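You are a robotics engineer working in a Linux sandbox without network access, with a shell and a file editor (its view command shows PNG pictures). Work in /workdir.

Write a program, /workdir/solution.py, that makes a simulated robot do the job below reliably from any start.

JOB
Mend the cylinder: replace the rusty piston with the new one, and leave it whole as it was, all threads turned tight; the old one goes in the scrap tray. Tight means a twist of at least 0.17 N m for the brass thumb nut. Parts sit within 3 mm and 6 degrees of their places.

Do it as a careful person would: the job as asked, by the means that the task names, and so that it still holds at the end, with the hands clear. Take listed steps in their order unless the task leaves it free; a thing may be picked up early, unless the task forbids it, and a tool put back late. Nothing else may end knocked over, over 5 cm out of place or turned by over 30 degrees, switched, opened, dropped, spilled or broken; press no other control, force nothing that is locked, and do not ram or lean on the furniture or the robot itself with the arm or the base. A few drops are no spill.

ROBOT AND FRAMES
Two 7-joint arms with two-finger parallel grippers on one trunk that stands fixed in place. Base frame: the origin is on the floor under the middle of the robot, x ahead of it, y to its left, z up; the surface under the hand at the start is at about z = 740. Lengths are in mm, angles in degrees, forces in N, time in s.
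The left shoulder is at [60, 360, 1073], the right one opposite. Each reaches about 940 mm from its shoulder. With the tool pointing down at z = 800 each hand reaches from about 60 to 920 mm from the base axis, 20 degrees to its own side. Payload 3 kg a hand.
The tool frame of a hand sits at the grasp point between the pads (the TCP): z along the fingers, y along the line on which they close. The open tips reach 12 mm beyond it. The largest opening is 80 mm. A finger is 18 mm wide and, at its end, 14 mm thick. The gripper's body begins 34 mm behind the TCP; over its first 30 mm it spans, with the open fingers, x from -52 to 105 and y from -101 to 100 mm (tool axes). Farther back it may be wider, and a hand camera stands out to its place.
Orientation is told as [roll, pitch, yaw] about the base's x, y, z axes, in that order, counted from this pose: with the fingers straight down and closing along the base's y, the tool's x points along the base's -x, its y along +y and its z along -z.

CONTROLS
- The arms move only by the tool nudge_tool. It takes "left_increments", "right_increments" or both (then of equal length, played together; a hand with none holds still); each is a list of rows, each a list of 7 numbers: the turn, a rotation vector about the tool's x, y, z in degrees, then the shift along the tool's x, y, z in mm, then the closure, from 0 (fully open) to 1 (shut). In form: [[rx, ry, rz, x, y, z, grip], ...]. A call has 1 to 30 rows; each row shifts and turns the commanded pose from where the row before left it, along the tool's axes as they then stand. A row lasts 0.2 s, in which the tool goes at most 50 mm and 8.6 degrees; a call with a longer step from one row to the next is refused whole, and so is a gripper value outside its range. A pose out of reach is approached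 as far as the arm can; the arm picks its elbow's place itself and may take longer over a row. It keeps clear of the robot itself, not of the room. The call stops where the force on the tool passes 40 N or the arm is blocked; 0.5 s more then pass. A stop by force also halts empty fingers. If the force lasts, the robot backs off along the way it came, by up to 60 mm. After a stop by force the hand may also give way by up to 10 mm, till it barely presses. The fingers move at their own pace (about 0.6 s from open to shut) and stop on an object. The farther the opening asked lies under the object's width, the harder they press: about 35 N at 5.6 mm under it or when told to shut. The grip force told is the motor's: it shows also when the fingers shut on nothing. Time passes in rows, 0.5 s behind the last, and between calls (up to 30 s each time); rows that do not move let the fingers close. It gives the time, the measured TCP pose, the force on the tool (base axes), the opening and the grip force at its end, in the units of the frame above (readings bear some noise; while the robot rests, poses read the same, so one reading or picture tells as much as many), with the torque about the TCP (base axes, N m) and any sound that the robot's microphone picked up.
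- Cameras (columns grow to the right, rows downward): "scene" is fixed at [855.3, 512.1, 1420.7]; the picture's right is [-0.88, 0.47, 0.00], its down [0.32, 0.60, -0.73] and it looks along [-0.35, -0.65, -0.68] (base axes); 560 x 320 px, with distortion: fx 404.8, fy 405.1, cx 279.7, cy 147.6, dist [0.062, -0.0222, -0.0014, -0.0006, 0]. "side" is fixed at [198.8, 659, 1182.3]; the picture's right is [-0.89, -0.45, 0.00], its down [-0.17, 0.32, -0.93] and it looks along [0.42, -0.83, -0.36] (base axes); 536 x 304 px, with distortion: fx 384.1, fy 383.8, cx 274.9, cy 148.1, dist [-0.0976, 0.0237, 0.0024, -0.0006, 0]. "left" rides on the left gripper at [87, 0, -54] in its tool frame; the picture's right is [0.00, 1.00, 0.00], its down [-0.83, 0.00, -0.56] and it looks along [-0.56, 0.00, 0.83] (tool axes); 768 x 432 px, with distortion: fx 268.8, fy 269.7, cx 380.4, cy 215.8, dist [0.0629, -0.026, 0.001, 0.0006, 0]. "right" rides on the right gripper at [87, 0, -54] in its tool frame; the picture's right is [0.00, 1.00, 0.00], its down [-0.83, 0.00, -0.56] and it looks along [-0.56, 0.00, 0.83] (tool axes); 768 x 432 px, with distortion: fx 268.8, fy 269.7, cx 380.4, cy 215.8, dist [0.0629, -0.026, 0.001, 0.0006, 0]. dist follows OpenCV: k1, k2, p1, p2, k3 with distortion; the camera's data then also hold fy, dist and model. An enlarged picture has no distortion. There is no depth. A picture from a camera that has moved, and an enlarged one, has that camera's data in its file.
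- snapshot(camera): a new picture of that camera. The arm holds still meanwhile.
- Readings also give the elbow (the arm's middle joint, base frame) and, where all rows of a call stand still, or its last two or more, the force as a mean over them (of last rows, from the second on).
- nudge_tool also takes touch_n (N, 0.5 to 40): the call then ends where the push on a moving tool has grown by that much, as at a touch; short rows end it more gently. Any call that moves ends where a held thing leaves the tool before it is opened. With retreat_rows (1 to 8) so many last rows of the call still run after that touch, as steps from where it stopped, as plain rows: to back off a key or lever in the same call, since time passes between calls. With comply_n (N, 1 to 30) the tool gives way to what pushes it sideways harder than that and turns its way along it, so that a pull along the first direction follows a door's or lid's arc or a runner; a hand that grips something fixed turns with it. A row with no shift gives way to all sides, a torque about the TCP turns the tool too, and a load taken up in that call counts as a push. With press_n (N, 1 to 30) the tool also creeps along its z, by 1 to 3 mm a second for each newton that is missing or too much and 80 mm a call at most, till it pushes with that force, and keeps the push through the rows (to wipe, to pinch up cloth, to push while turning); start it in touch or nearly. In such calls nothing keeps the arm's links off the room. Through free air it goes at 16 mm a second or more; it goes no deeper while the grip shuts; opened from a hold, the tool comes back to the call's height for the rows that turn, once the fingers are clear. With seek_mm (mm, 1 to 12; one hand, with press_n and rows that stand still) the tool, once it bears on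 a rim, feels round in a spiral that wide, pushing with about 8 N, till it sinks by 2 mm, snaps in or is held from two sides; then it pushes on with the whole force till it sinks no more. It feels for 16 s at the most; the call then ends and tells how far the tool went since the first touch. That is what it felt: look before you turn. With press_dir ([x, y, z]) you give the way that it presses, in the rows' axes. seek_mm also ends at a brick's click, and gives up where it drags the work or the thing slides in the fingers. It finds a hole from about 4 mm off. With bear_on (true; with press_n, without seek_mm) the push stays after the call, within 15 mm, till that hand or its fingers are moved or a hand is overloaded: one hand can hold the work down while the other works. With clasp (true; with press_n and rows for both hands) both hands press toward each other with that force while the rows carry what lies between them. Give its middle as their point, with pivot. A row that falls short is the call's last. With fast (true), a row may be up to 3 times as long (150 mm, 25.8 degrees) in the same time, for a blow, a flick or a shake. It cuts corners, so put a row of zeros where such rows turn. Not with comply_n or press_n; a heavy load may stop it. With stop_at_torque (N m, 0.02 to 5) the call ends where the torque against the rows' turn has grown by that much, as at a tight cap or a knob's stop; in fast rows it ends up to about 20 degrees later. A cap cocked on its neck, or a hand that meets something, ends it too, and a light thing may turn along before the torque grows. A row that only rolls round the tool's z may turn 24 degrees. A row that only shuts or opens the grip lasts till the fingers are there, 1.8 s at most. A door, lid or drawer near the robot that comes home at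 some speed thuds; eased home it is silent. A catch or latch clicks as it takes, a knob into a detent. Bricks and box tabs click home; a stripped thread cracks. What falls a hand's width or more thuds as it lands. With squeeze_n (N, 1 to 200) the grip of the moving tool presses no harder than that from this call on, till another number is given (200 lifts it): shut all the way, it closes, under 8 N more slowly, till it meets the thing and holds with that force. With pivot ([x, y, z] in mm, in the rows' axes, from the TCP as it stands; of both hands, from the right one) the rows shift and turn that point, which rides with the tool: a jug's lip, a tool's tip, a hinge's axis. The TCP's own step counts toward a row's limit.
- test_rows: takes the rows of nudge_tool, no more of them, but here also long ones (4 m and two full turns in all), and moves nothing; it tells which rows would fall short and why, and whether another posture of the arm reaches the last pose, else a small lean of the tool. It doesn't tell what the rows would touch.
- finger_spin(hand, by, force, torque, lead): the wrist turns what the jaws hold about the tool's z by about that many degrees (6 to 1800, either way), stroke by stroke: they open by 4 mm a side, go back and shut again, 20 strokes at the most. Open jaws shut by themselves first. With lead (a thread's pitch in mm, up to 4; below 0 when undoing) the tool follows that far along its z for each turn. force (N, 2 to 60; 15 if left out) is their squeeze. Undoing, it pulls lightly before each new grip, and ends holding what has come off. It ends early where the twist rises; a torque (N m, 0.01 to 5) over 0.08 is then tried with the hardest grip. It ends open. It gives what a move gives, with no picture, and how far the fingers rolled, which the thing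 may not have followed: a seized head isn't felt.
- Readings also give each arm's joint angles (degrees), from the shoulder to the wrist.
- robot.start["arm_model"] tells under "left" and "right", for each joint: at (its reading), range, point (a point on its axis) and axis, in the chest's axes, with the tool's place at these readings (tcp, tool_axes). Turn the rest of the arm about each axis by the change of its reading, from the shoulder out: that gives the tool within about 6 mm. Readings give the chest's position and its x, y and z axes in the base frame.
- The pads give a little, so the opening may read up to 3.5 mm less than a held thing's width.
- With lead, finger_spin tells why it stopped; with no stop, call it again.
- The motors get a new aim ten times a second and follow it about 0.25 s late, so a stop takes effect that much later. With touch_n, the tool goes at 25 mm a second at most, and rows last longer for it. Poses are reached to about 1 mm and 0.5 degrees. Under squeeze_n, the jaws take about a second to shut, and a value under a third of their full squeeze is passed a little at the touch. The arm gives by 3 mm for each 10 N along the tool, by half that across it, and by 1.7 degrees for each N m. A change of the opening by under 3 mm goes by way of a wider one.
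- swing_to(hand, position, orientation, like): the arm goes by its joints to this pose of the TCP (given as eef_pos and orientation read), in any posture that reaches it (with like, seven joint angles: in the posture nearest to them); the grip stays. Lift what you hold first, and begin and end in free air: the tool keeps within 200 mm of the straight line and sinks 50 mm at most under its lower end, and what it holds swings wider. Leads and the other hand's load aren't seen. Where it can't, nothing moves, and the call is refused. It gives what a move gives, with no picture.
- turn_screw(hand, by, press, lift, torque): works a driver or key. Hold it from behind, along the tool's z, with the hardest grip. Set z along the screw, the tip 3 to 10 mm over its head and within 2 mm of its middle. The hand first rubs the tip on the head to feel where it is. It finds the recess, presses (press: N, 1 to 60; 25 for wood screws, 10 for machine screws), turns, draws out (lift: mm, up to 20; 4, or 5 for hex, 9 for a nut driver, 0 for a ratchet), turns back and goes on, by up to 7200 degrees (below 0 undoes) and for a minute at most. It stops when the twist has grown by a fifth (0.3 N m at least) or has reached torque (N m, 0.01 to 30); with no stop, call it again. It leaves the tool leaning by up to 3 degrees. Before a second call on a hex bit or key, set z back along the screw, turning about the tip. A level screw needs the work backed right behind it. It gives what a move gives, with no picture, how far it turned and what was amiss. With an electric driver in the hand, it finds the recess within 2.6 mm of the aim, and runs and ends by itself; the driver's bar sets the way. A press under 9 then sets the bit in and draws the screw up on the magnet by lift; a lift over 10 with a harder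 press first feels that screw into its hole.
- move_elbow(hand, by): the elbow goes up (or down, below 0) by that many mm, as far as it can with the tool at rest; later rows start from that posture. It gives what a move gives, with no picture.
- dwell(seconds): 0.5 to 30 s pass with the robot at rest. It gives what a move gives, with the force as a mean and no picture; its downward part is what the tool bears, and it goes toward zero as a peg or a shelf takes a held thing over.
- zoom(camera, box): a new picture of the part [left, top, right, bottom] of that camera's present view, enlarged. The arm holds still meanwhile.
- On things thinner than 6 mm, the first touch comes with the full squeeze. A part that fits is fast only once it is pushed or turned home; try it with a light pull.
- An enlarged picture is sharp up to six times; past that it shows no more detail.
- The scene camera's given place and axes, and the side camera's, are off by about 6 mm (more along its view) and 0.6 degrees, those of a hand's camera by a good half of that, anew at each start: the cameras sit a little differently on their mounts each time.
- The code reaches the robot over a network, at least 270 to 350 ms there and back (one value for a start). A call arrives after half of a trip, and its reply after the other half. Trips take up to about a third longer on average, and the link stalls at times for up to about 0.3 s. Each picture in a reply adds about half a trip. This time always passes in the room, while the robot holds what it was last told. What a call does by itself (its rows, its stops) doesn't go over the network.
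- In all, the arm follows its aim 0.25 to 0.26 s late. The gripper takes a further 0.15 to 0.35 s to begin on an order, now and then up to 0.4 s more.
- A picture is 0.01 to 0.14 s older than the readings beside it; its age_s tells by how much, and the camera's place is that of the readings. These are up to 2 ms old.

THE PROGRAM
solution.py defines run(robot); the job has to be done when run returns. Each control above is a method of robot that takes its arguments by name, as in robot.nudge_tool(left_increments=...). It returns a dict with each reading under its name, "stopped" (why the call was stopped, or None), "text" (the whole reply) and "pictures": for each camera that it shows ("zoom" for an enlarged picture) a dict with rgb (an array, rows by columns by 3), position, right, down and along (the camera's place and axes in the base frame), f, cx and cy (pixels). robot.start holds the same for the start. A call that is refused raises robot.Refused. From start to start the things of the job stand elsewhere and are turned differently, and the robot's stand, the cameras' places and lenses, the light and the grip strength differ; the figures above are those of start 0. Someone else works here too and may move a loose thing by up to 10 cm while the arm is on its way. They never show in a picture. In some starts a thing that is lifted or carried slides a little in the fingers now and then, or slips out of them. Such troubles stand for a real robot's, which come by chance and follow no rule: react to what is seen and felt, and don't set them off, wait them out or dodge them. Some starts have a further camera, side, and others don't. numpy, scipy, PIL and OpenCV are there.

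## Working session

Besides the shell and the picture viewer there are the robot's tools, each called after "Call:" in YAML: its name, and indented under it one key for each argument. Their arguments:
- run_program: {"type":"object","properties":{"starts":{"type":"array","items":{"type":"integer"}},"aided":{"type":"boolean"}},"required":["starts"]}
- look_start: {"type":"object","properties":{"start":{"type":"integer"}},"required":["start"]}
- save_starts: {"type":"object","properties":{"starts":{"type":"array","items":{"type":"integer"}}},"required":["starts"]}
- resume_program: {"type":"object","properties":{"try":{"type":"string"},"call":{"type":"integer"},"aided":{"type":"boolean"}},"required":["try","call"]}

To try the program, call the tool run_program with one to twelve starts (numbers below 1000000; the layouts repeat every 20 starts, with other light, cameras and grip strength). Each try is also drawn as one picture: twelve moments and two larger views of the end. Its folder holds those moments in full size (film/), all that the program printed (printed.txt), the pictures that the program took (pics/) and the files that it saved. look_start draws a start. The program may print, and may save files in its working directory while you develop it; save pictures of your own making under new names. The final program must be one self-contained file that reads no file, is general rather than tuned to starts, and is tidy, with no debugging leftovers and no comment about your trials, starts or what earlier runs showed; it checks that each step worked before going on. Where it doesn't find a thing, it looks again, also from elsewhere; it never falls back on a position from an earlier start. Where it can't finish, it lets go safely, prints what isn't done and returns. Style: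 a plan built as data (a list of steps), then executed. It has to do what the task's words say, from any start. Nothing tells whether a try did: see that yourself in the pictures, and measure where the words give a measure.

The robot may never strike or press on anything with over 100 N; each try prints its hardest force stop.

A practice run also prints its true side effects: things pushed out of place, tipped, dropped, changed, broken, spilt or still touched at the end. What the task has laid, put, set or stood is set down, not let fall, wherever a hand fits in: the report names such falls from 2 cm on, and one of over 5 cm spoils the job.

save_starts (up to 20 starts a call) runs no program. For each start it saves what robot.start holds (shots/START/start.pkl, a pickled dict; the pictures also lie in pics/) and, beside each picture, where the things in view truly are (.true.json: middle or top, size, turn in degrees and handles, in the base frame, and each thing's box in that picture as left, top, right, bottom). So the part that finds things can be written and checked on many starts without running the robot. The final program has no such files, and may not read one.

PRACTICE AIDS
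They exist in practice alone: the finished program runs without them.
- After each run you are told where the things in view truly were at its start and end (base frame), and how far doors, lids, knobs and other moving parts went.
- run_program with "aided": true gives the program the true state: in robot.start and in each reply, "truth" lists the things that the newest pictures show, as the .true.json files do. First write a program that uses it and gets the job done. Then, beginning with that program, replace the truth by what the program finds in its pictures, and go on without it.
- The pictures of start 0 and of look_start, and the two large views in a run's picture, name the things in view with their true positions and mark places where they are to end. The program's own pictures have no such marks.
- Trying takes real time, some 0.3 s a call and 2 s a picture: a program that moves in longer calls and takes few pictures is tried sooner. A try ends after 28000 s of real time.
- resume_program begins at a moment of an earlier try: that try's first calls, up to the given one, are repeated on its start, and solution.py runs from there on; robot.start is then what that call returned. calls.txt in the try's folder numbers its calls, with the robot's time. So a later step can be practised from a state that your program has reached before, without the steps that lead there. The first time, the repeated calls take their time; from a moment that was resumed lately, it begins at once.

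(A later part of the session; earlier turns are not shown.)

```bash
cd /workdir && sed -n 1,330p src/p5.py
```

```text
# ---------------------------------------------------------------- the work

LOOKOUTS = ((420, 0, 1100), (420, 260, 1080), (420, -260, 1080), (560, 120, 1030), (560, -140, 1030), (300, 0, 1100))
CALIBRATION_VIEWS = ((0, 1000, 0), (0, 940, 110), (-65, 915, 0), (65, 915, 0), (0, 940, -110))  # turn, height, aside
TURNING_SQUEEZE, FULL_SQUEEZE = 25.0, 200.0
SNUG_TWIST, TIGHT_TWIST = 0.15, 0.25
LAST_TURN = 24.0                # more on a tight nut, which takes as much of it as the pads can pass on
OVER_BUSH = MAT_LEVEL + 115.5   # the lowest TCP at which fingers that turn a nut pass over the cover's bush
SHORT_OF_SEAT = 50.0            # by this angle a nut is left until its fellow is down too
MOST_STROKES = 16


class Job:
    """The skills. Each starts from whatever state things are in, so it can be tried again."""

    def __init__(self, robot):
        self.arms = [Arm(robot, name) for name in ("left", "right")]
        self.arm = None     # the one at work; the other rests out of its way
        self.bench = Bench()
        self.tried = []     # the arms and tool poses that the present step has tried

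    @property
    def load(self):
        return self.arm.load if self.arm else None

    def planner(self, thing):
        return Planner(self.bench, self.arms, thing, self.tried)

    # ---- getting about

    def use(self, arm):
        for other in self.arms:
            if other is not arm:
                other.go_to_rest()
        self.arm = arm

    def use_nearest(self, point):
        """Keep the arm at work if it has a load or reaches a point with ease, else take the nearer one."""
        tool = tool_pose(point, 0)
        if not self.load and (self.arm is None or self.arm.overreach(tool) > -30):
            self.use(min(self.arms, key=lambda arm: arm.overreach(tool)))

    def free_height(self, tool):
        points = corners_of(hand_boxes(self.arm.opening)).reshape(-1, 3)
        if self.load:
            points = np.r_[points, apply(self.load.grip, self.load.thing.kind.skin)]
        return self.bench.free_height(tool, -(points @ tool[2, :3]).min())

    def travel(self, target):
        """Go up, across over everything, and down to a pose."""
        if not self.load and abs(self.arm.swivel) > MOST_SWIVEL:
            self.arm.unknot()
        ends = (self.arm.pose, target)
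        height = max(map(self.free_height, ends))
        self.arm.move(*[raised(pose, height - pose[2, 3]) for pose in ends if pose[2, 3] < height - 2], target)

    def skim(self, target):
        """Carry the load to a pose or over it, no higher than it must be to pass the things on its way."""
        arm = self.arm
        path = arm.path([raised(target, arm.pose[2, 3] - target[2, 3])], 20.0)
        least = self.bench.clear_heights(path, self.load)
        least[[0, -1]] = np.maximum(least[[0, -1]], (arm.pose[2, 3], target[2, 3]))
        hill = np.minimum(np.maximum.accumulate(least), np.maximum.accumulate(least[::-1])[::-1])
        rows_off = abs(np.subtract.outer(range(len(path)), range(len(path))))
        ramps = (hill - 22.0 * np.maximum(rows_off - 1, 0)).max(1)
        arm.glide([raised(pose, height - pose[2, 3])
                   for pose, height in zip([path[0], *path, path[-1]], [ramps[0], *ramps, least[-1]])], 31.0)

    def viewpoint(self, point, turn, height, aside=0.0):
        """The tool pose from which the camera looks at a point, or as near to that as the arm reaches."""
        arm = self.arm
        tool = tool_pose((0, 0, height), arm.bearing(point) + turn)
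        for _ in range(2):
            camera = tool @ arm.mount
            aim = camera[:3, 3] + camera[:3, 2] * (point[2] - camera[2, 3]) / camera[2, 2]
            tool[:2, 3] += (point - aim + aside * tool[:3, 1])[:2]
            tool[2, 3] = max(height, self.free_height(tool))
        return arm.within_reach(tool)

    # ---- looking

    def wide_views(self, near=None):
        """Views from one place after another, first round a pose if one is given."""
        for turn in (-40, 40, 0, -90, 90, 150) if near is not None else ():
            point = np.array([*near[:2, 3], MAT_LEVEL])
            self.use_nearest(point)
            self.travel(self.viewpoint(point, turn * self.arm.side, OVER_THINGS))
            yield self.arm.look()
        for position in LOOKOUTS:
            self.use_nearest(position)
            self.arm.rise(OVER_THINGS)
            self.arm.move(tool_pose(position, 0))
            yield self.arm.look()

    def survey(self):
        """Look round until the cylinder and the tray have been seen."""
        if not any(self.bench.tray in self.bench.take_in(view) for view in self.wide_views()):
            raise Setback("the cylinder and the tray are not both in sight")

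    def overview(self):
        """Look over the whole mat; gives the loose things in sight."""
        self.travel(self.viewpoint(self.bench.cylinder[:3, 3], 0, OVER_THINGS))
        return self.bench.take_in(self.arm.look())

    def find(self, thing):
        """Search for a loose thing and measure how it stands or lies."""
        views, ruled_out = [], []
        for view in self.wide_views(thing.pose):
            views.append(view)
            self.bench.note_leaflet(view)
            for point in self.bench.candidates(thing, views):
                if all(np.linalg.norm(point - other) > 20 for other in ruled_out):
                    pose = self.examine(thing, point)
                    if pose is not None:
                        return self.bench.settle(thing, pose)
                    ruled_out.append(point)
        raise Setback(f"the {thing.name} is nowhere to be seen")

    def examine(self, thing, point):
        """The thing's pose from the three clearest close views of a point; None if it is not there."""
        bench, kind, views = self.bench, thing.kind, []
        radius = np.linalg.norm(kind.skin - kind.middle, axis=1).max()
        self.use_nearest(point)
        turns = self.arm.side * np.array([-50, 0, 50, 90, -90, 130, 170])
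        tools = [self.viewpoint(point, turn, point[2] + 120) for turn in turns]
        tools.sort(key=lambda tool: -min(16.0, bench.sight_gap(thing, point, (tool @ self.arm.mount)[:3, 3])))
        for tool in tools[:3]:
            self.travel(tool)
            views.append(self.arm.look(point + lathe((0.8 * radius, 0)), 22.0))
        seen = [(view, bench.patch_of(view, thing, frame(point - kind.middle), 20.0)) for view in views]
        seen = [(view, patch) for view, patch in seen if patch]
        if kind is COVER and not seen:
            plates = [pose for view in views if (pose := bench.cover_on_its_back(view, point, 12.0)) is not None]
            return fit_cover(views, plates[1], (4, 4, 4, 14, 7, 3)) if len(plates) >= 2 else None
        return measure(kind, seen) if len(seen) >= 2 else None

    def locate(self, thing):
        """From just over a thing's place, make sure that it is there and measure it once more."""
        bench, kind, pose = self.bench, thing.kind, None
        if thing.fitted:
            return self.locate_cylinder()
        view = self.arm.look(apply(thing.pose, kind.skin if kind is COVER else kind.hull), 18.0)
        if kind is COVER and tilt_of(thing.pose) > 90:
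            pose = thing.pose if cover_shows([view], thing.pose, 2.5) else None
        elif patch := bench.patch_of(view, thing, thing.pose, 12.0):
            pose, miss = fit_outline(kind, [(view, patch)], thing.pose, (20, 20, 0, 0, 0, 0), axes=np.eye(4))
            pose = pose if miss < (0.7 if tilt_of(pose) < 0.1 else 1.5) else None
        if pose is None:
            thing.sure = False
            raise Setback(f"the {thing.name} is not as it was last seen")
        plate = fit_plate(view, COVER_PLATE, pose) if kind is COVER and bench.stands_on_mat(thing) else None
        thing.pose = pose if plate is None else upright(pose[:3, 3], yaw_of(plate))

    def locate_cylinder(self):
        """Make sure of the cylinder's place by its base plate, or else by the bush of the cover on it."""
        bench, before, cover = self.bench, self.bench.cylinder, self.bench.cover
        view = self.arm.look(apply(before, slab(*BASE_PLATE[:2], (BASE_PLATE[2], ROD_TOP - 30))), 12.0)
        seen = bench.note_cylinder(view, 1.0) or cover.fitted and bench.patch_of(view, cover, bench.pose_of(cover), 2.5)
        if not seen or apart(before, bench.cylinder) > 10:
            raise Setback("the cylinder is not where it was last seen")

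    def see_grip(self):
        """The load's pose in the tool's frame, as the camera makes it out."""
        arm, load, kind = self.arm, self.load, self.load.thing.kind
        view = arm.look(apply(arm.pose @ load.seen, kind.hull), 18.0)
        tool = view.given @ inverse(arm.mount)
        patch = self.bench.patch_of(view, load.thing, tool @ load.seen, 30.0)
        for spread in ((0.5, 0.5, 2, 0, 1.5, 0), (3, 0.5, 10, 0, 20, 0)) if patch else ():
            pose, miss = fit_outline(kind, [(view, patch)], tool @ load.seen, spread, axes=tool)
            if miss < 0.5:
                return inverse(tool) @ pose
        load.exact = False
        raise Setback(f"the {load.thing.name} does not sit in the fingers as it should")

    def check_grip(self, first=False):
        """Allow for it if the load has slid in the fingers; at the first look, a little is the camera's own error."""
        load = self.load
        if not load.exact or load.thing.kind is RUSTY_PISTON:
            return
        seen = self.see_grip()
        before, now = (apply(inverse(self.arm.mount) @ grip, load.thing.kind.middle) for grip in (load.seen, seen))
        if np.linalg.norm(np.cross(before, unit(now))) > (1.5 if first else 0.7) or turned(load.seen, seen) > 3:
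            load.exact = apart(load.seen, seen) < 12 and turned(load.seen, seen) < 8
            load.grip, load.seen = load.grip @ inverse(load.seen) @ seen, seen
        elif first:
            load.seen = seen
        if not load.exact:
            raise Setback(f"the {load.thing.name} slid in the fingers")

    # ---- handling

    def take(self, thing, place):
        """Get a thing into a hand that can bring it to a place, by way of the mat if need be."""
        if self.load and self.load.thing is not thing:
            self.set_down("mat")
        if self.load and self.load.exact:
            self.overview()
        for _ in range(4):
            if not self.load:
                in_sight = self.overview()
                if not thing.fitted and not (thing.sure and thing in in_sight):
                    self.find(thing)
                self.pick_up(thing, place)
            planner = self.planner(thing)
            stop = next((to for to in (place, *STOPS) if planner.delivery(self.arm, self.load, to)[0] < np.inf), "mat")
            if stop == "other hand":
                self.hand_over()
                stop = "mat"
            if stop == place:
                return
            self.set_down(stop)
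        raise Setback(f"no hand can bring the {thing.name} to the {place}")

    def reach_for(self, thing, hold, tool):
        """Bring the open jaws round a thing."""
        arm, before = self.arm, self.bench.pose_of(thing)
        self.tried.append((arm, tool))
        if abs(arm.opening - hold.opening) > 1.5:
            arm.set_jaws(hold.opening)
        self.travel(raised(tool, HOVER))
        self.locate(thing)
        arm.approach(self.bench.pose_of(thing) @ inverse(before) @ tool)

    def pick_up(self, thing, place):
        choice = self.planner(thing).pick(place, self.arm)
        if choice is None:
            self.make_room(thing)
            thing.sure = False
            raise Setback(f"no hand can get at the {thing.name}")
        arm, load, tool = choice
        self.use(arm)
        self.reach_for(thing, load.hold, tool)
        if thing.fitted and thing.kind is NUT:
            self.unscrew(thing)
        else:
            arm.set_jaws(0, squeeze_n=FULL_SQUEEZE)
            self.check_width(thing, load.hold)
            load.grip[[0, 2], 3] = (inverse(arm.pose) @ self.bench.pose_of(thing))[[0, 2], 3]
        self.lift(load)

    def lift(self, load):
        """Draw a gripped thing clear of its place; put it back if it catches there or is left hanging by its edge."""
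        arm, thing = self.arm, load.thing
        start, grip, was_fitted = arm.pose, load.grip, thing.fitted
        clear = raised(start, thing.entry + 6 - thing.proud) if was_fitted else raised(withdrawn(start, 7), 2)
        arm.load, load.seen = load, grip
        thing.pose, thing.fitted, thing.sure = start @ grip, False, True
        caught = all(arm.creep(clear, 9.0, 3.0) for _ in range(3))
        if not caught:
            self.check_grip(first=True)
        if caught or not was_fitted and apart(load.grip, grip) > 4:
            arm.creep(start, 4.0, 2.0)
            self.let_go()
            thing.fitted, thing.sure = was_fitted, False
            raise Setback(f"the {thing.name} does not come away with the fingers")

    def make_room(self, thing):
        """Move a part that stands beside a thing to a roomier place; failing that, push one of them free."""
        bench, pose = self.bench, self.bench.pose_of(thing)
        beside = [other for other, place in sorted(bench.others(thing), key=lambda pair: apart(pair[1], pose))
                  if other is not bench.tray and bench.stands_on_mat(other) and apart(place, pose) < 110]
        for other in beside:
            if self.planner(other).pick("mat", self.arm):
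                self.pick_up(other, "mat")
                return self.set_down("mat")
        for part in (thing, *beside):
            if not part.fitted and (push := self.planner(part).push()):
                return self.push_free(part, *push)

    def push_free(self, thing, arm, first, last):
        """Slide a thing along with the shut fingers; they stop if it catches."""
        thing.sure = False
        self.tried.append((arm, first))
        self.use(arm)
        arm.set_jaws(0)
        self.travel(raised(first, HOVER))
        arm.approach(first)
        arm.creep(last, 5.0, 3.0)
        shift = (arm.pose - first)[:3, 3] * (1, 1, 0)
        thing.pose = frame(shift) @ thing.pose
        arm.creep(frame(-6 * unit(shift)) @ arm.pose)

    def check_width(self, thing, hold):
        if abs(self.arm.opening - hold.width) > 2.5:
            thing.sure = False
            raise Setback(f"the fingers missed the {thing.name}")

    def let_go(self):
        load, self.arm.load = self.load, None
        self.arm.set_jaws(load.hold.opening)

    def hand_over(self):
        """Pass the load to the other hand, in a grip with which it can be stood on the mat."""
        giver, load = self.arm, self.load
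        _, meeting = self.planner(load.thing).meeting(giver, load)
        if meeting is None:
            raise Setback(f"the hands cannot pass on the {load.thing.name}")
        tool, other, taken = meeting
        taker = next(arm for arm in self.arms if arm is not giver)
        outposts = {arm: frame((0, -60 * arm.side, 0)) @ withdrawn(pose, 170)
                    for arm, pose in ((giver, tool), (taker, other))}
        standing = {arm: tool_pose(pose[:3, 3], tool_yaw(pose)) for arm, pose in outposts.items()}
        self.travel(standing[giver])
        try:
            taker.set_jaws(taken.hold.opening)
            taker.move(standing[taker], outposts[taker])
            giver.move(outposts[giver], tool)
            other = giver.pose @ inverse(tool) @ other
            taker.move(withdrawn(other, 45))
            taker.approach(other)
            taker.set_jaws(0, squeeze_n=FULL_SQUEEZE)
            if abs(taker.opening - taken.hold.width) > 2.5:
                raise Setback(f"the {taker.name} hand missed the {load.thing.name}")
            self.let_go()
            self.arm, taker.load = taker, taken
        finally:
            for arm in sorted(self.arms, key=lambda arm: arm.load is not None):
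                if not arm.load:
                    arm.set_jaws(max(load.hold.opening, taken.hold.opening))
                arm.move(withdrawn(arm.pose, 45), outposts[arm], standing[arm])
            self.use(self.arm)

    def carry(self, place, height):
        """Bring the load's foot at least to this height over a place; gives the pose that it is to have there."""
        load = self.load
        _, tool = self.planner(load.thing).delivery(self.arm, load, place, self.arm.pose)
        if tool is None:
            raise Setback(f"the {self.arm.name} hand cannot bring the {load.thing.name} to the {place}")
        self.tried.append((self.arm, tool))
        self.skim(raised(tool, height - apply(tool @ load.grip, load.thing.kind.skin)[:, 2].min()))
```

```bash
cd /workdir && sed -n 330,630p src/p5.py; cat build.py mid.py dev/harness.py dev/e7.py
```

```text
        self.skim(raised(tool, height - apply(tool @ load.grip, load.thing.kind.skin)[:, 2].min()))
        return tool @ load.grip

    def set_down(self, place):
        """Put the load down on the mat or in the tray."""
        arm, load, thing, bench = self.arm, self.load, self.load.thing, self.bench
        goal = self.carry(place, MAT_LEVEL)
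        if place == "tray" and not (bench.note_thing(arm.look(), bench.tray)
                                    and bench.in_tray(apply(goal, (0, 0, 45)), 40)):
            raise Setback("the tray is not where it was last seen")
        self.check_grip()
        tool = goal @ inverse(load.grip)
        touched = arm.creep(raised(tool, 10), 4.0, 4.0) or arm.creep(raised(tool, -18), 3.0, 1.5)
        early = arm.pose[2, 3] - tool[2, 3]
        load.exact = load.exact and touched and place == "mat" and early < 6
        if not touched or early > thing.kind.play + 7:
            raise Setback(f"the {thing.name} did not touch down where it should")
        self.let_go()
        if load.exact:
            thing.pose = upright((*thing.pose[:2, 3], MAT_LEVEL), yaw_of(thing.pose))
        thing.sure = load.exact
        arm.rise(arm.pose[2, 3] + HOVER)

    def insert(self):
        """Lower the load into its place on the cylinder; a nut comes to rest on the start of its thread."""
        def height():
            return (arm.pose @ load.grip)[2, 3] - MAT_LEVEL - seat[2, 3]

        arm, load, thing, bench = self.arm, self.load, self.load.thing, self.bench
        seat = inverse(bench.cylinder) @ self.carry("cylinder", MAT_LEVEL + ROD_TOP + 18)
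        self.locate_cylinder()
        self.check_grip()
        proud = THREAD_LENGTH if thing.kind is NUT else 0.0
        arm.approach(raised(bench.cylinder @ seat @ inverse(load.grip), thing.entry + 4))
        arm.creep(raised(arm.pose, proud - 4 - height()), 5.0, 1.5)
        try:
            for remedy in (self.check_grip, arm.feel_for_hole, self.check_grip, arm.feel_for_hole):
                if height() > proud + 2.5:
                    remedy()
            if height() > proud + 2.5:
                raise Setback(f"the {thing.name} does not go into its place")
        except Setback:
            arm.creep(raised(arm.pose, thing.entry + 10 - height()), 15.0)
            raise
        thing.fitted, thing.proud, arm.load = True, proud, None

    # ---- turning a nut

    def over_nut(self, nut, yaw):
        x, y, z = apply(self.bench.pose_of(nut), NUT.hull.max(0) * (0, 0, 1))
        return tool_pose((x, y, max(z, OVER_BUSH)), yaw)

    def wind_up(self, nut, way, sink=0.0):
        """Open the jaws, roll back for a new stroke and centre on the nut."""
        arm = self.arm
        arm.play([arm.row(shift=(0, 0, sink))] + arm.jaw_rows(NUT.holds[0].opening)
                 + arm.roll_rows(-way * arm.roll_room(-way)))
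        arm.approach(self.over_nut(nut, tool_yaw(arm.pose)))

    def turn(self, nut, angle, pace, squeeze, then=(), **options):
        """Grip a nut and turn it clockwise; gives how far the hand went and whether the twist stopped it."""
        arm, before = self.arm, self.arm.yaw()
        gripping = arm.jaw_rows(0) if arm.closure < 1 else []
        stopped = arm.play(gripping + arm.roll_rows(angle, pace) + [arm.row(shift=(0, 0, z)) for z in then],
                           squeeze_n=squeeze, **options)
        self.check_width(nut, NUT.holds[0])
        angle = before - arm.yaw()
        nut.proud = min(THREAD_LENGTH, nut.proud - THREAD_PITCH * angle / 360)
        return angle, "torque grew" in (stopped or "")

    def unscrew(self, nut):
        """Turn a nut back, stroke by stroke, until a light pull shows that it is free."""
        arm, pull = self.arm, 0.0
        for _ in range(MOST_STROKES):
            self.wind_up(nut, -1, pull)
            angle = arm.roll_room(-1)
            pull = 3.0 if nut.proud + THREAD_PITCH * angle / 360 > THREAD_LENGTH else 0.0
            self.turn(nut, -angle, 24.0, TURNING_SQUEEZE, then=(-pull, 0, 0, 0) if pull else ())
            if pull and arm.force[2] > -2:
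                arm.play([arm.row(shift=(0, 0, -1.5))] + [arm.row()] * 3, squeeze_n=FULL_SQUEEZE)
                if arm.force[2] > -2:
                    return
        raise Setback(f"the {nut.name} does not come off")

    def screw_down(self, nut, angle, pace, squeeze):
        """Turn a nut down, stroke by stroke, by an angle or until it is snug; gives how far it went."""
        arm, done = self.arm, 0.0
        for _ in range(MOST_STROKES):
            if arm.roll_room(1) < 30:
                self.wind_up(nut, 1)
            stroke, snug = self.turn(nut, min(angle - done, arm.roll_room(1)), pace, squeeze, stop_at_torque=SNUG_TWIST)
            done += stroke
            if snug or done > angle - 8:
                return done
        raise Setback(f"the {nut.name} does not turn down")

    def reach_for_nut(self, nut):
        """Bring the open jaws round a nut on its stud, with room to turn it either way."""
        self.use_nearest(self.bench.pose_of(nut)[:3, 3])
        self.reach_for(nut, NUT.holds[0], self.over_nut(nut, self.arm.middle_yaw(self.over_nut(nut, 0)) + 60))

    def leave_nut(self, nut):
        """Let go of a nut and look down on it; gives how far over its seat it is."""
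        arm, pose = self.arm, self.bench.pose_of(nut)
        arm.set_jaws(NUT.holds[0].opening)
        arm.rise(arm.pose[2, 3] + HOVER)
        view = arm.look(apply(pose, NUT.hull), 14.0)
        patch = self.bench.patch_of(view, nut, pose, 10.0)
        if patch is None:
            raise Setback(f"the {nut.name} does not show on its stud")
        return nut.proud + fit_outline(NUT, [(view, patch)], pose, (0.2, 0.2, 10, 0, 0, 0))[0][2, 3] - pose[2, 3]

    # ---- the steps

    def calibrate(self):
        """Find how the hand cameras really sit, and the cylinder's exact place, from views of the two nuts."""
        bench, seen, miss = self.bench, [], np.inf
        if bench.cylinder is None:
            self.survey()
        for arm in sorted(self.arms, key=lambda arm: arm is not self.arm):
            self.use(arm)
            for turn, height, aside in CALIBRATION_VIEWS:
                self.travel(self.viewpoint(apply(bench.cylinder, (0, 0, NUT_SEAT + 10)), turn, height, aside))
                view = arm.look(np.concatenate([apply(bench.pose_of(nut), NUT.hull) for nut in bench.nuts]), 20.0)
                patches = [(view.patch_of(NUT, bench.pose_of(nut), 18.0), nut) for nut in bench.nuts]
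                seen += [(arm.name, view, patch, nut) for patch, nut in patches if patch]
                if len(seen) >= 2:
                    corrections, bench.cylinder, miss = fit_cameras(seen, bench.cylinder)
                    for each in self.arms:
                        each.correction = corrections.get(each.name, np.eye(4))
        if len(seen) < 12 or miss > 0.35:
            for arm in self.arms:
                arm.correction = np.eye(4)
            bench.cylinder = None
            raise Setback("the views of the nuts do not agree")

    def find_spare(self, name):
        self.overview()
        self.find(self.bench.things[name])

    def set_aside(self, name):
        thing = self.bench.things[name]
        if not (self.load or thing.fitted or thing.sure):
            self.find(thing)
        if self.load or not self.bench.stands_on_mat(thing):
            self.take(thing, "mat")
            self.set_down("mat")
            self.locate(thing) if thing.sure else self.find(thing)
        if thing.fitted or thing.pose[2, 3] > MAT_LEVEL + 30:
            raise Setback(f"the {name} is not on the mat")

    def scrap(self, name):
        bench, thing = self.bench, self.bench.things[name]
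        if not (self.load or thing.fitted or thing.sure):
            self.find(thing)
        if self.load or not bench.in_tray(bench.pose_of(thing)[:3, 3]) or self.planner(thing).pick("tray", self.arm):
            self.take(thing, "tray")
            self.set_down("tray")
            self.find(thing)
        if thing.fitted or not bench.in_tray(thing.pose[:3, 3]):
            raise Setback(f"the {name} is not in the tray")

    def fit(self, name):
        thing = self.bench.things[name]
        self.take(thing, "cylinder")
        opening = self.load.hold.opening
        self.insert()
        self.arm.set_jaws(opening)
        self.arm.rise(self.free_height(self.arm.pose))

    def screw_on(self, name):
        """Run a nut down to just short of the cover, which one nut alone would tilt."""
        nut = self.bench.things[name]
        self.take(nut, "cylinder")
        self.insert()
        self.screw_down(nut, 360 * THREAD_LENGTH / THREAD_PITCH - SHORT_OF_SEAT, 24.0, TURNING_SQUEEZE)
        proud = self.leave_nut(nut)
        if proud > 2.0:
            nut.proud = proud
            raise Setback(f"the {name} stopped short of the cover")

    def seat_cover(self):
        """Draw the cover down flat: one nut is eased back until the other meets it after a short turn."""
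        first, second = self.bench.nuts
        for _ in range(4):
            self.reach_for_nut(first)
            self.screw_down(first, 720.0, 4.0, FULL_SQUEEZE)
            self.turn(first, -25.0, 8.0, FULL_SQUEEZE)
            self.leave_nut(first)
            self.reach_for_nut(second)
            angle = self.screw_down(second, 720.0, 4.0, FULL_SQUEEZE)
            self.leave_nut(second)
            if angle < 130:
                return
        raise Setback("the cover does not come down flat")

    def tighten(self, name):
        """Turn a nut on in small steps until it bears the twist that makes it tight, and then finger-tight."""
        nut, twists = self.bench.things[name], [0.0]
        self.reach_for_nut(nut)
        while np.mean(twists[-2:]) < TIGHT_TWIST and len(twists) < 45:
            self.turn(nut, 2.0, 2.0, FULL_SQUEEZE)
            twists.append(self.arm.twist)
        self.turn(nut, LAST_TURN, 1.5, FULL_SQUEEZE)
        if abs(self.leave_nut(nut)) > 2.5 or np.mean(twists[-2:]) < TIGHT_TWIST:
            raise Setback(f"the {name} is not tight yet")

    def stand_clear(self):
        self.use(None)

    def recover(self, afresh=False):
        """After a setback: open fingers without a load and ease the arms; to start afresh, put a load down."""
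        arm = self.arm
        if arm is None or self.bench.cylinder is None:
            return
        if not arm.load and arm.closure > 0.99:
            arm.set_jaws(min(80.0, arm.opening + 9))
        for each in self.arms:
            if each.stuck:
                each.unknot()
        self.use(arm)
        if not arm.load:
            arm.rise(self.free_height(arm.pose))
        elif afresh:
            self.set_down("mat")

    def put_load_away(self):
        """Stand the load on the mat, or failing that lower it on to whatever is under it."""
        try:
            if self.load:
                self.set_down("mat")
        finally:
            if self.load:
                self.arm.creep(raised(self.arm.pose, TABLE_LEVEL - self.arm.pose[2, 3]), 4.0, 3.0)
                self.let_go()

    def give_up(self):
        """Put down whatever is held and take the hands away."""
        for action in (self.recover, self.put_load_away, self.stand_clear):
            try:
                action()
            except Exception as trouble:
                print(f"While stopping: {trouble}")


@dataclass(frozen=True)
class Step:
    words: str
    skill: callable
    subjects: tuple = ()


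PLAN = [
    Step("find the cylinder and the tray", Job.survey),
    Step("calibrate the hand cameras", Job.calibrate),
    Step("find the new piston", Job.find_spare, ("new piston",)),
    Step("take off the first nut", Job.set_aside, ("first nut",)),
    Step("take off the second nut", Job.set_aside, ("second nut",)),
    Step("take off the cover", Job.set_aside, ("cover",)),
    Step("put the rusty piston in the tray", Job.scrap, ("rusty piston",)),
    Step("fit the new piston", Job.fit, ("new piston",)),
    Step("fit the cover", Job.fit, ("cover",)),
    Step("screw on the first nut", Job.screw_on, ("first nut",)),
    Step("screw on the second nut", Job.screw_on, ("second nut",)),
    Step("draw the cover down flat", Job.seat_cover),
    Step("tighten the first nut", Job.tighten, ("first nut",)),
    Step("tighten the second nut", Job.tighten, ("second nut",)),
    Step("take the hands away", Job.stand_clear),
]
ATTEMPTS = 10


def carry_out(job, step):
    """Try a step until it works; gives whether it did."""
    job.tried.clear()
    for attempt in range(ATTEMPTS):
        try:
            if attempt:
                job.recover(afresh=attempt % 3 == 0)
            step.skill(job, *step.subjects)
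            return True
        except Exception as setback:
            print(f"Setback while trying to {step.words}: {setback}.")
    return False


def run(robot):
    job = Job(robot)
    for index, step in enumerate(PLAN):
        if not carry_out(job, step):
            job.give_up()
            print("Not done: " + "; ".join(later.words for later in PLAN[index:]) + ".")
            return
    print("The cylinder is mended.")
"""python3 build.py [final] [from=RUN:STEP] [until=N] [extra=dev/x.py] [skip=1,2]"""
import sys,glob,pickle,base64,zlib
a=dict((x.split('=')+[1])[:2] for x in sys.argv[1:])
s=''.join(open(f).read() for f in sorted(glob.glob('src/p*.py')))
if 'final' not in a:
    s+=open('dev/harness.py').read()
    if 'from' in a:
        r,i=a['from'].split(':'); f=glob.glob(f'runs/{r}*/state_{i}.pkl')[0]; raw=open(f,'rb').read()
        s+=f'_OPT["state"]={base64.b64encode(zlib.compress(raw))!r}\n'; print(f,'call',pickle.loads(raw)[1])
    if 'until' in a: s+=f'_OPT["until"]={a["until"]}\n'
    if 'skip' in a: s+=f'_OPT["skip"]=[{a["skip"]}]\n'
    if 'extra' in a: s+=open(a['extra']).read()
compile(s,'solution.py','exec'); open('solution.py','w').write(s); print(len(s.splitlines()),'lines')
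"""python3 mid.py RUN:STEP:THING ... : solution.py that picks up just after the forced drop in that step"""
import sys,re,pickle,base64,zlib,glob,subprocess
import numpy as np
subprocess.run(['python3','build.py'])
cases={}
for a in sys.argv[1:]:
    run,step,thing,*call=a.split(':'); step=int(step); thing=thing.replace('_',' ')
    L=open(f'runs/{run}/log.txt').read().split('\n')
    i0=next(i for i,l in enumerate(L) if l.startswith(f'STEP {step} '))
    if call:
        i=next(i for i,l in enumerate(L) if l.startswith(f'  #{call[0]} t'))
        cyl=pickle.load(open(f'runs/{run}/state_{step}.pkl','rb'))[2]['bench']['cylinder']
        at=(np.linalg.inv(cyl)@[*eval(re.search(r' p(\[.*?\])',L[i])[1]),1])[:3]
    else:
        i=next(i for i in range(i0,len(L)) if L[i].startswith('DROP '+thing))
        at=np.array(re.search(r'\[(.*)\]',L[i])[1].split(),float)
    m=next(m for l in L[i::-1] if (m:=re.match(r'\s+#(\d+) t(\S+) (\w)',l)))
    cases[float(m[2])]=(step,int(m[1]),pickle.load(open(f'runs/{run}/state_{step}.pkl','rb'))[2],thing,at.tolist(),{'l':'left','r':'right'}[m[3]])
    print(run,'call',m[1],'t',m[2])
s=open('solution.py').read()+f'''
_CASES=_pk.loads(_zl.decompress(_b64.b64decode({base64.b64encode(zlib.compress(pickle.dumps(cases)))!r})))
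_run=run
def run(robot):
    t=min(_CASES,key=lambda t:abs(t-robot.start["time"])); step,count,state,name,at,hand=_CASES[t]
    _OPT["state"]=_b64.b64encode(_zl.compress(_pk.dumps((step,count,state)))); _OPT["until"]=step+1
    def before(job):
        for a in job.arms:
            a.read(robot.start); a.closure=1.0 if a.name==hand else max(0,1-a.opening/80)
        job.arm=next(a for a in job.arms if a.name==hand)
        t=job.bench.things[name]; t.pose=job.bench.cylinder@frame(at); t.fitted=t.sure=False; t.proud=0.0
        job.recover()
    _OPT["before"]=before
    _run(robot)
'''
open('solution.py','w').write(s)


# ================================================================ development harness (not part of the final program)
import pickle as _pk, base64 as _b64, zlib as _zl, traceback as _tb, builtins as _bi, time as _time
np.set_printoptions(precision=2, suppress=True, linewidth=200)
_OPT = {}
_LOG = []


def _log(*a):
    _LOG.append(" ".join(map(str, a)))


def print(*a):
    import sys
    if sys.exc_info()[0] not in (None, Setback):
        _bi.print("BUG", _tb.format_exc()[-700:])
        _log(_tb.format_exc())
    _log(*a)
    _bi.print(*a)


def _p(pose):
    if pose is None:
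        return "None"
    if pose[2, 2] < -0.3:
        return f"{pose[:3, 3]} tyaw {tool_yaw(pose):.1f} lean {lean_of(pose):.1f}"
    return f"{pose[:3, 3]} yaw {yaw_of(pose):.2f} tilt {tilt_of(pose):.1f}"


class _Spy:
    def __init__(self, robot, count):
        self._r, self.count, self.start, self.Refused = robot, count, robot.start, robot.Refused
        self.truth, self.pics, self.last_truth, self.keys = {}, [], [], set()

    def __getattr__(self, name):
        def call(**k):
            self.count += 1
            d = getattr(self._r, name)(**k)
            hand = next((h for h in ("left", "right") if f"{h}_increments" in k), None)
            if hand:
                o = {a: b for a, b in k.items() if "incr" not in a}
                g = lambda key: d.get(f"{hand}_{key}")
                _log(f"  #{self.count} t{d['time']} {hand[0]} n{len(k[hand + '_increments'])} {o or ''} p{g('eef_pos')} o{g('orientation')} "
                     f"F{g('mean force') or g('ft_force')} Tz{g('wrist_torque')[2]} op{g('opening')} J{[round(v) for v in g('joint angles')]} E{[round(v) for v in g('elbow')]}"
                     + (f" STOP {d['stopped'].replace('the force on the tool changed by as much as was asked', 'TOUCH').split('; the commanded')[0][:260]}" if d["stopped"] else ""))
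                if "seek_mm" in k or _OPT.get("text") or any(w in d["text"] for w in ("crack", "thud", "click", "sound", "heard")):
                    _log("     TEXT", " | ".join(l for l in d["text"].split("\n") if not l.startswith(("left_", "right_", "chest")))[:600])
                if "crack" in d["text"]:
                    print("CRACK at", self.count)
            else:
                _log(f"  #{self.count} {name} {k}")
                for pic in d.get("pictures", {}).values():
                    self.pics.append((self.count, k.get("camera"), {**pic, "truth": d.get("truth")}))
            if not hand:
                self.last_truth = d.get("truth") or []
            for t in d.get("truth") or []:
                if "centre" in t:
                    key = (t["name"], tuple(t["centre"]), t["tilt"], t["yaw"])
                    if not hand and key not in self.truth:
                        self.truth[key] = 1
                        _log("     TRUTH", *key)
            return d
        return call


def _dump(job):
    b = job.bench
    return dict(arm=job.arm and job.arm.name,
                arms={a.name: {**{k: v for k, v in a.__dict__.items() if k not in ("robot", "lens", "load")},
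                               "lens": a.lens.__dict__} for a in job.arms},
                things={n: {k: v for k, v in t.__dict__.items() if k in ("fitted", "proud", "pose", "sure")} for n, t in b.things.items()},
                bench={k: v for k, v in b.__dict__.items() if k not in ("things", "nuts", "tray", "cover")})


def _load(state, robot):
    job = Job.__new__(Job)
    job.bench, job.arms, job.tried = Bench(), [], []
    job.bench.__dict__.update(state["bench"])
    for n, t in state["things"].items():
        job.bench.things[n].__dict__.update(t)
    for n, d in state["arms"].items():
        a = Arm.__new__(Arm)
        job.arms.append(a)
        a.__dict__.update(d)
        a.lens = Lens.__new__(Lens)
        a.lens.__dict__.update(d["lens"])
        a.robot, a.load = robot, None
    job.arm = next((a for a in job.arms if a.name == state["arm"]), None)
    return job


def _trace(owner, name, show):
    inner = owner[name] if isinstance(owner, dict) else getattr(owner, name)

    def outer(*a, **k):
        t = _time.process_time()
        r = inner(*a, **k)
        t = _time.process_time() - t
        text = show(r, *a)
        if text is not None:
            _log(f"     {name}:", text, f"({t:.1f}s)" if t > 1 else "")
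        return r
    owner.__setitem__(name, outer) if isinstance(owner, dict) else setattr(owner, name, outer)


def _ld(load):
    return f"hold {load.hold.centre} short {load.hold.short} exact {load.exact} grip turn {turn_of(load.grip @ FINGERS_DOWN)}"


_trace(globals(), "fit_cameras", lambda r, seen, c: f"n{len(seen)} " + " ".join(f"{k} {v[:3, 3]} {turn_of(v)}" for k, v in r[0].items()) + f" cyl {_p(r[1])} miss {r[2]:.2f}")
_trace(globals(), "fit_plate", lambda r, v, pl, g, *a: f"{pl[0]} {_p(r)}" + ("" if r is None else f" d {r[:2, 3] - g[:2, 3]} {yaw_of(r) - yaw_of(g):.2f}"))
_trace(globals(), "fit_outline", lambda r, kind, seen, g, sp, *a: None if sp[3] > 30 or sp[5] > 30 else f"{kind.colour} n{len(seen)} {_p(r[0])} miss {r[1]:.2f} d {r[0][:3, 3] - g[:3, 3]}")
_trace(globals(), "measure", lambda r, kind, seen, *a: f"{kind.colour} n{len(seen)} {_p(r)}" + ("" if r is None else f" axis {r[:3, 2]}"))
_trace(Bench, "candidates", lambda r, b, t, v: f"{t.name} " + " ".join(str(p.round()) for p in r))
_trace(Bench, "settle", lambda r, b, t, p: f"{t.name} fitted {t.fitted} proud {t.proud:.1f} {_p(t.pose)}")
_trace(Bench, "take_in", lambda r, b, v: "; ".join(f"{t.name} {t.pose[:3, 3].round()}{'' if t.sure else '?'}" for t in r))
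_trace(Job, "see_grip", lambda r, job: f"{r[:3, 3]} vs grip {job.load.grip[:3, 3]} turn {turn_of(inverse(job.load.grip) @ r)}")
_trace(Planner, "pick", lambda r, pl, place, a: f"{pl.thing.name} -> {place}: " + (f"{r[0].name} {_p(r[2])} {_ld(r[1])}" if r else "None"))
_trace(Planner, "push", lambda r, pl: f"{pl.thing.name}: " + (f"{r[0].name} {_p(r[1])} by {(r[2] - r[1])[:3, 3]}" if r else "None"))
_trace(Job, "carry", lambda r, job, *a: _p(r))
_trace(Job, "turn", lambda r, job, nut, *a: f"{r[0]:.1f} {'STOPPED' * r[1]} proud {nut.proud:.2f} twist {job.arm.twist:.2f}")
_trace(Job, "leave_nut", lambda r, job, nut: f"{nut.name} seen {r:.2f} reckoned {nut.proud:.2f}")


def run(robot):
    first, count = 0, 0
    if "state" in _OPT:
        first, count, state = _pk.loads(_zl.decompress(_b64.b64decode(_OPT["state"])))
    spy = _OPT["spy"] = _Spy(robot, count)
    job = _load(state, spy) if "state" in _OPT else Job(spy)
    try:
        if "before" in _OPT:
            _OPT["before"](job)
        for index, step in list(enumerate(PLAN))[first:_OPT.get("until")]:
            if index in _OPT.get("skip", ()):
                continue
            _log(f"STEP {index} at call {spy.count}: {step.words}")
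            _pk.dump((index, spy.count, _dump(job)), open(f"state_{index}.pkl", "wb"))
            if not carry_out(job, step):
                job.give_up()
                print("Not done from", step.words)
                return
        _pk.dump((index + 1, spy.count, _dump(job)), open(f"state_{index + 1}.pkl", "wb"))
        if "after" in _OPT:
            _OPT["after"](job)
        print("FINISHED at call", spy.count)
    except Exception:
        print(_tb.format_exc())
    finally:
        _pk.dump(spy.pics, open("pics.pkl", "wb"))
        open("log.txt", "w").write("\n".join(_LOG) + "\n")


def _nut_yaw(job, nut):
    pose = job.bench.pose_of(nut)
    job.arm.look(apply(pose, NUT.hull), 14.0)
    ts = [t for t in _OPT["spy"].last_truth if t["name"] == "brass thumb nut" and "centre" in t]
    return min(ts, key=lambda t: np.linalg.norm(t["centre"][:2] - pose[:2, 3]))["yaw"]


def _probe(job, tag, nut, steps):
    job.reach_for_nut(nut)
    arm = job.arm
    n0 = _nut_yaw(job, nut)
    arm.set_jaws(0, squeeze_n=FULL_SQUEEZE)
    y0, rows = arm.yaw(), []
    for step in steps:
        arm.play(arm.roll_rows(step, 2.0))
        first = arm.twist
        arm.play([arm.row()])
        rows.append((step, round(y0 - arm.yaw(), 1), nearest_angle(n0 - _nut_yaw(job, nut), 0), round(first, 2), round(arm.twist, 2)))
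    job.leave_nut(nut)
    _log("PROBE", tag, nut.name, [tuple(map(float, r)) for r in rows])


_plain_spare = Job.find_spare


def _spare(job, name):
    _probe(job, "start", job.bench.nuts[0], [-2] * 8 + [2] * 12 + [-2] * 4)
    _plain_spare(job, name)


PLAN[2] = Step(PLAN[2].words, _spare, PLAN[2].subjects)


def _after(job):
    _probe(job, "end", job.bench.nuts[int(job.arms[0].shoulder[0] * 1000 % 2 < 1)], [-2] * 8 + [2] * 16)
    job.stand_clear()


_OPT["after"] = _after
```

```bash
cd /workdir && python3 mid.py 030_start211:3:first_nut:74 030_start202:8:cover:272 && awk 'length>120' src/*.py | head; tail -c 200 src/p4.py | cat -A | tail -5; head -3 src/p5.py
```

```text
2090 lines
030_start211 call 74 t 163.4
030_start202 call 272 t 614.1
sible = np.isfinite(arm.strain(moved))$
            options += [(total, (arm, tool, shift)) for total, tool in zip(costs[possible], moved[possible])]$
        return cheapest(options, crowding, 30)[1]$
$
# ---------------------------------------------------------------- the work

LOOKOUTS = ((420, 0, 1100), (420, 260, 1080), (420, -260, 1080), (560, 120, 1030), (560, -140, 1030), (300, 0, 1100))
```

```bash
cd /workdir && for f in src/p1.py src/p2.py src/p3.py src/p4.py; do tail -c 60 $f | cat -A | tail -3; done; echo >> src/p4.py; python3 mid.py 030_start211:3:first_nut:74 030_start202:8:cover:272; grep -n -B3 "^# -----" solution.py | head -60
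```

```text
= None     # the same pose as the camera last made it out$
$
$
t(mean) if cover_shows(views, pose_at(mean), 1.5) else None$
.pose, max(0, OVER_THINGS - self.pose[2, 3])), self.rest)$
$
$
sible])]$
        return cheapest(options, crowding, 30)[1]$
$
2091 lines
030_start211 call 74 t 163.4
030_start202 call 272 t 614.1
19-    """A step did not work out and may be tried again."""
20-
21-
22:# ---------------------------------------------------------------- geometry
--
133-    return lattice((-half_x, -half_y, height), (half_x, half_y, height))
134-
135-
136:# ---------------------------------------------------------------- the things of the job
--
237-    seen: np.ndarray = None     # the same pose as the camera last made it out
238-
239-
240:# ---------------------------------------------------------------- pictures
--
613-        best = guesses[np.argsort(-edge_contrast(views, np.array([pose_at(values) for values in guesses]), gap))[:30]]
614-        mean, spread = best.mean(0), 1.4 * best.std(0)
615-    return pose_at(mean) if cover_shows(views, pose_at(mean), 1.5) else None
616:# ---------------------------------------------------------------- an arm
--
871-            self.move(raised(self.pose, max(0, OVER_THINGS - self.pose[2, 3])), self.rest)
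872-
873-
874:# ---------------------------------------------------------------- the bench
--
1123-        return [upright(spot) for spot in spots[usable][np.argsort(score[usable])[:40]]]
1124-
1125-
1126:# ---------------------------------------------------------------- choosing hand, grip and place
--
1314-        return cheapest(options, crowding, 30)[1]
1315-
1316-
1317:# ---------------------------------------------------------------- the work
```

Call:
resume_program:
  try: "030_start211"
  call: 74
  aided: true

```text
start 211: the program ran to its end; ended at 886 s after 285 calls; force stops 0; side effects: none; picture: runs/035_start211/film.png
truly, at the start (base frame, mm): demonstration cylinder middle [669.0, 157.0, 805.0], turned -139.0 degrees; new piston middle [677.0, 300.0, 799.0], turned -17.0 degrees; cylinder cover middle [669.0, 157.0, 841.0], turned -139.0 degrees; brass thumb nut middle [702.0, 185.0, 855.0], turned -139.0 degrees; brass thumb nut middle [636.0, 128.0, 855.0], turned -139.0 degrees; rusty piston middle [669.0, 157.0, 833.0], turned -139.0 degrees; scrap tray top [711.0, -70.0, 756.0], turned 89.0 degrees; cylinder service board middle [654.0, 180.0, 746.0], turned -91.0 degrees; scrap tray middle [711.0, -70.0, 767.0], turned -91.0 degrees
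truly, at the end (base frame, mm): demonstration cylinder middle [669.0, 157.0, 805.0], turned -139.0 degrees; new piston middle [677.0, 300.0, 799.0], turned -17.0 degrees; cylinder cover middle [669.0, 157.0, 841.0], turned -139.0 degrees; brass thumb nut middle [743.0, 108.0, 765.0], turned -172.0 degrees; brass thumb nut middle [636.0, 128.0, 855.0], turned -139.0 degrees; rusty piston middle [669.0, 157.0, 833.0], turned -139.0 degrees; scrap tray top [712.0, -70.0, 756.0], turned 89.0 degrees
Setback while trying to take off the first nut: no hand can get at the first nut.
Setback while trying to take off the first nut: no hand can get at the first nut.
Setback while trying to take off the first nut: no hand can get at the first nut.
Setback while trying to take off the first nut: no hand can get at the first nut.
Setback while trying to take off the first nut: no hand can get at the first nut.
Setback while trying to take off the first nut: no hand can get at the first nut.
Setback while trying to take off the first nut: no hand can get at the first nut.
Setback while trying to take off the first nut: no hand can get at the first nut.
Setback while trying to take off the first nut: no hand can get at the first nut.
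Setback while trying to take off the first nut: no hand can get at the first nut.
Not done from take off the first nut
```

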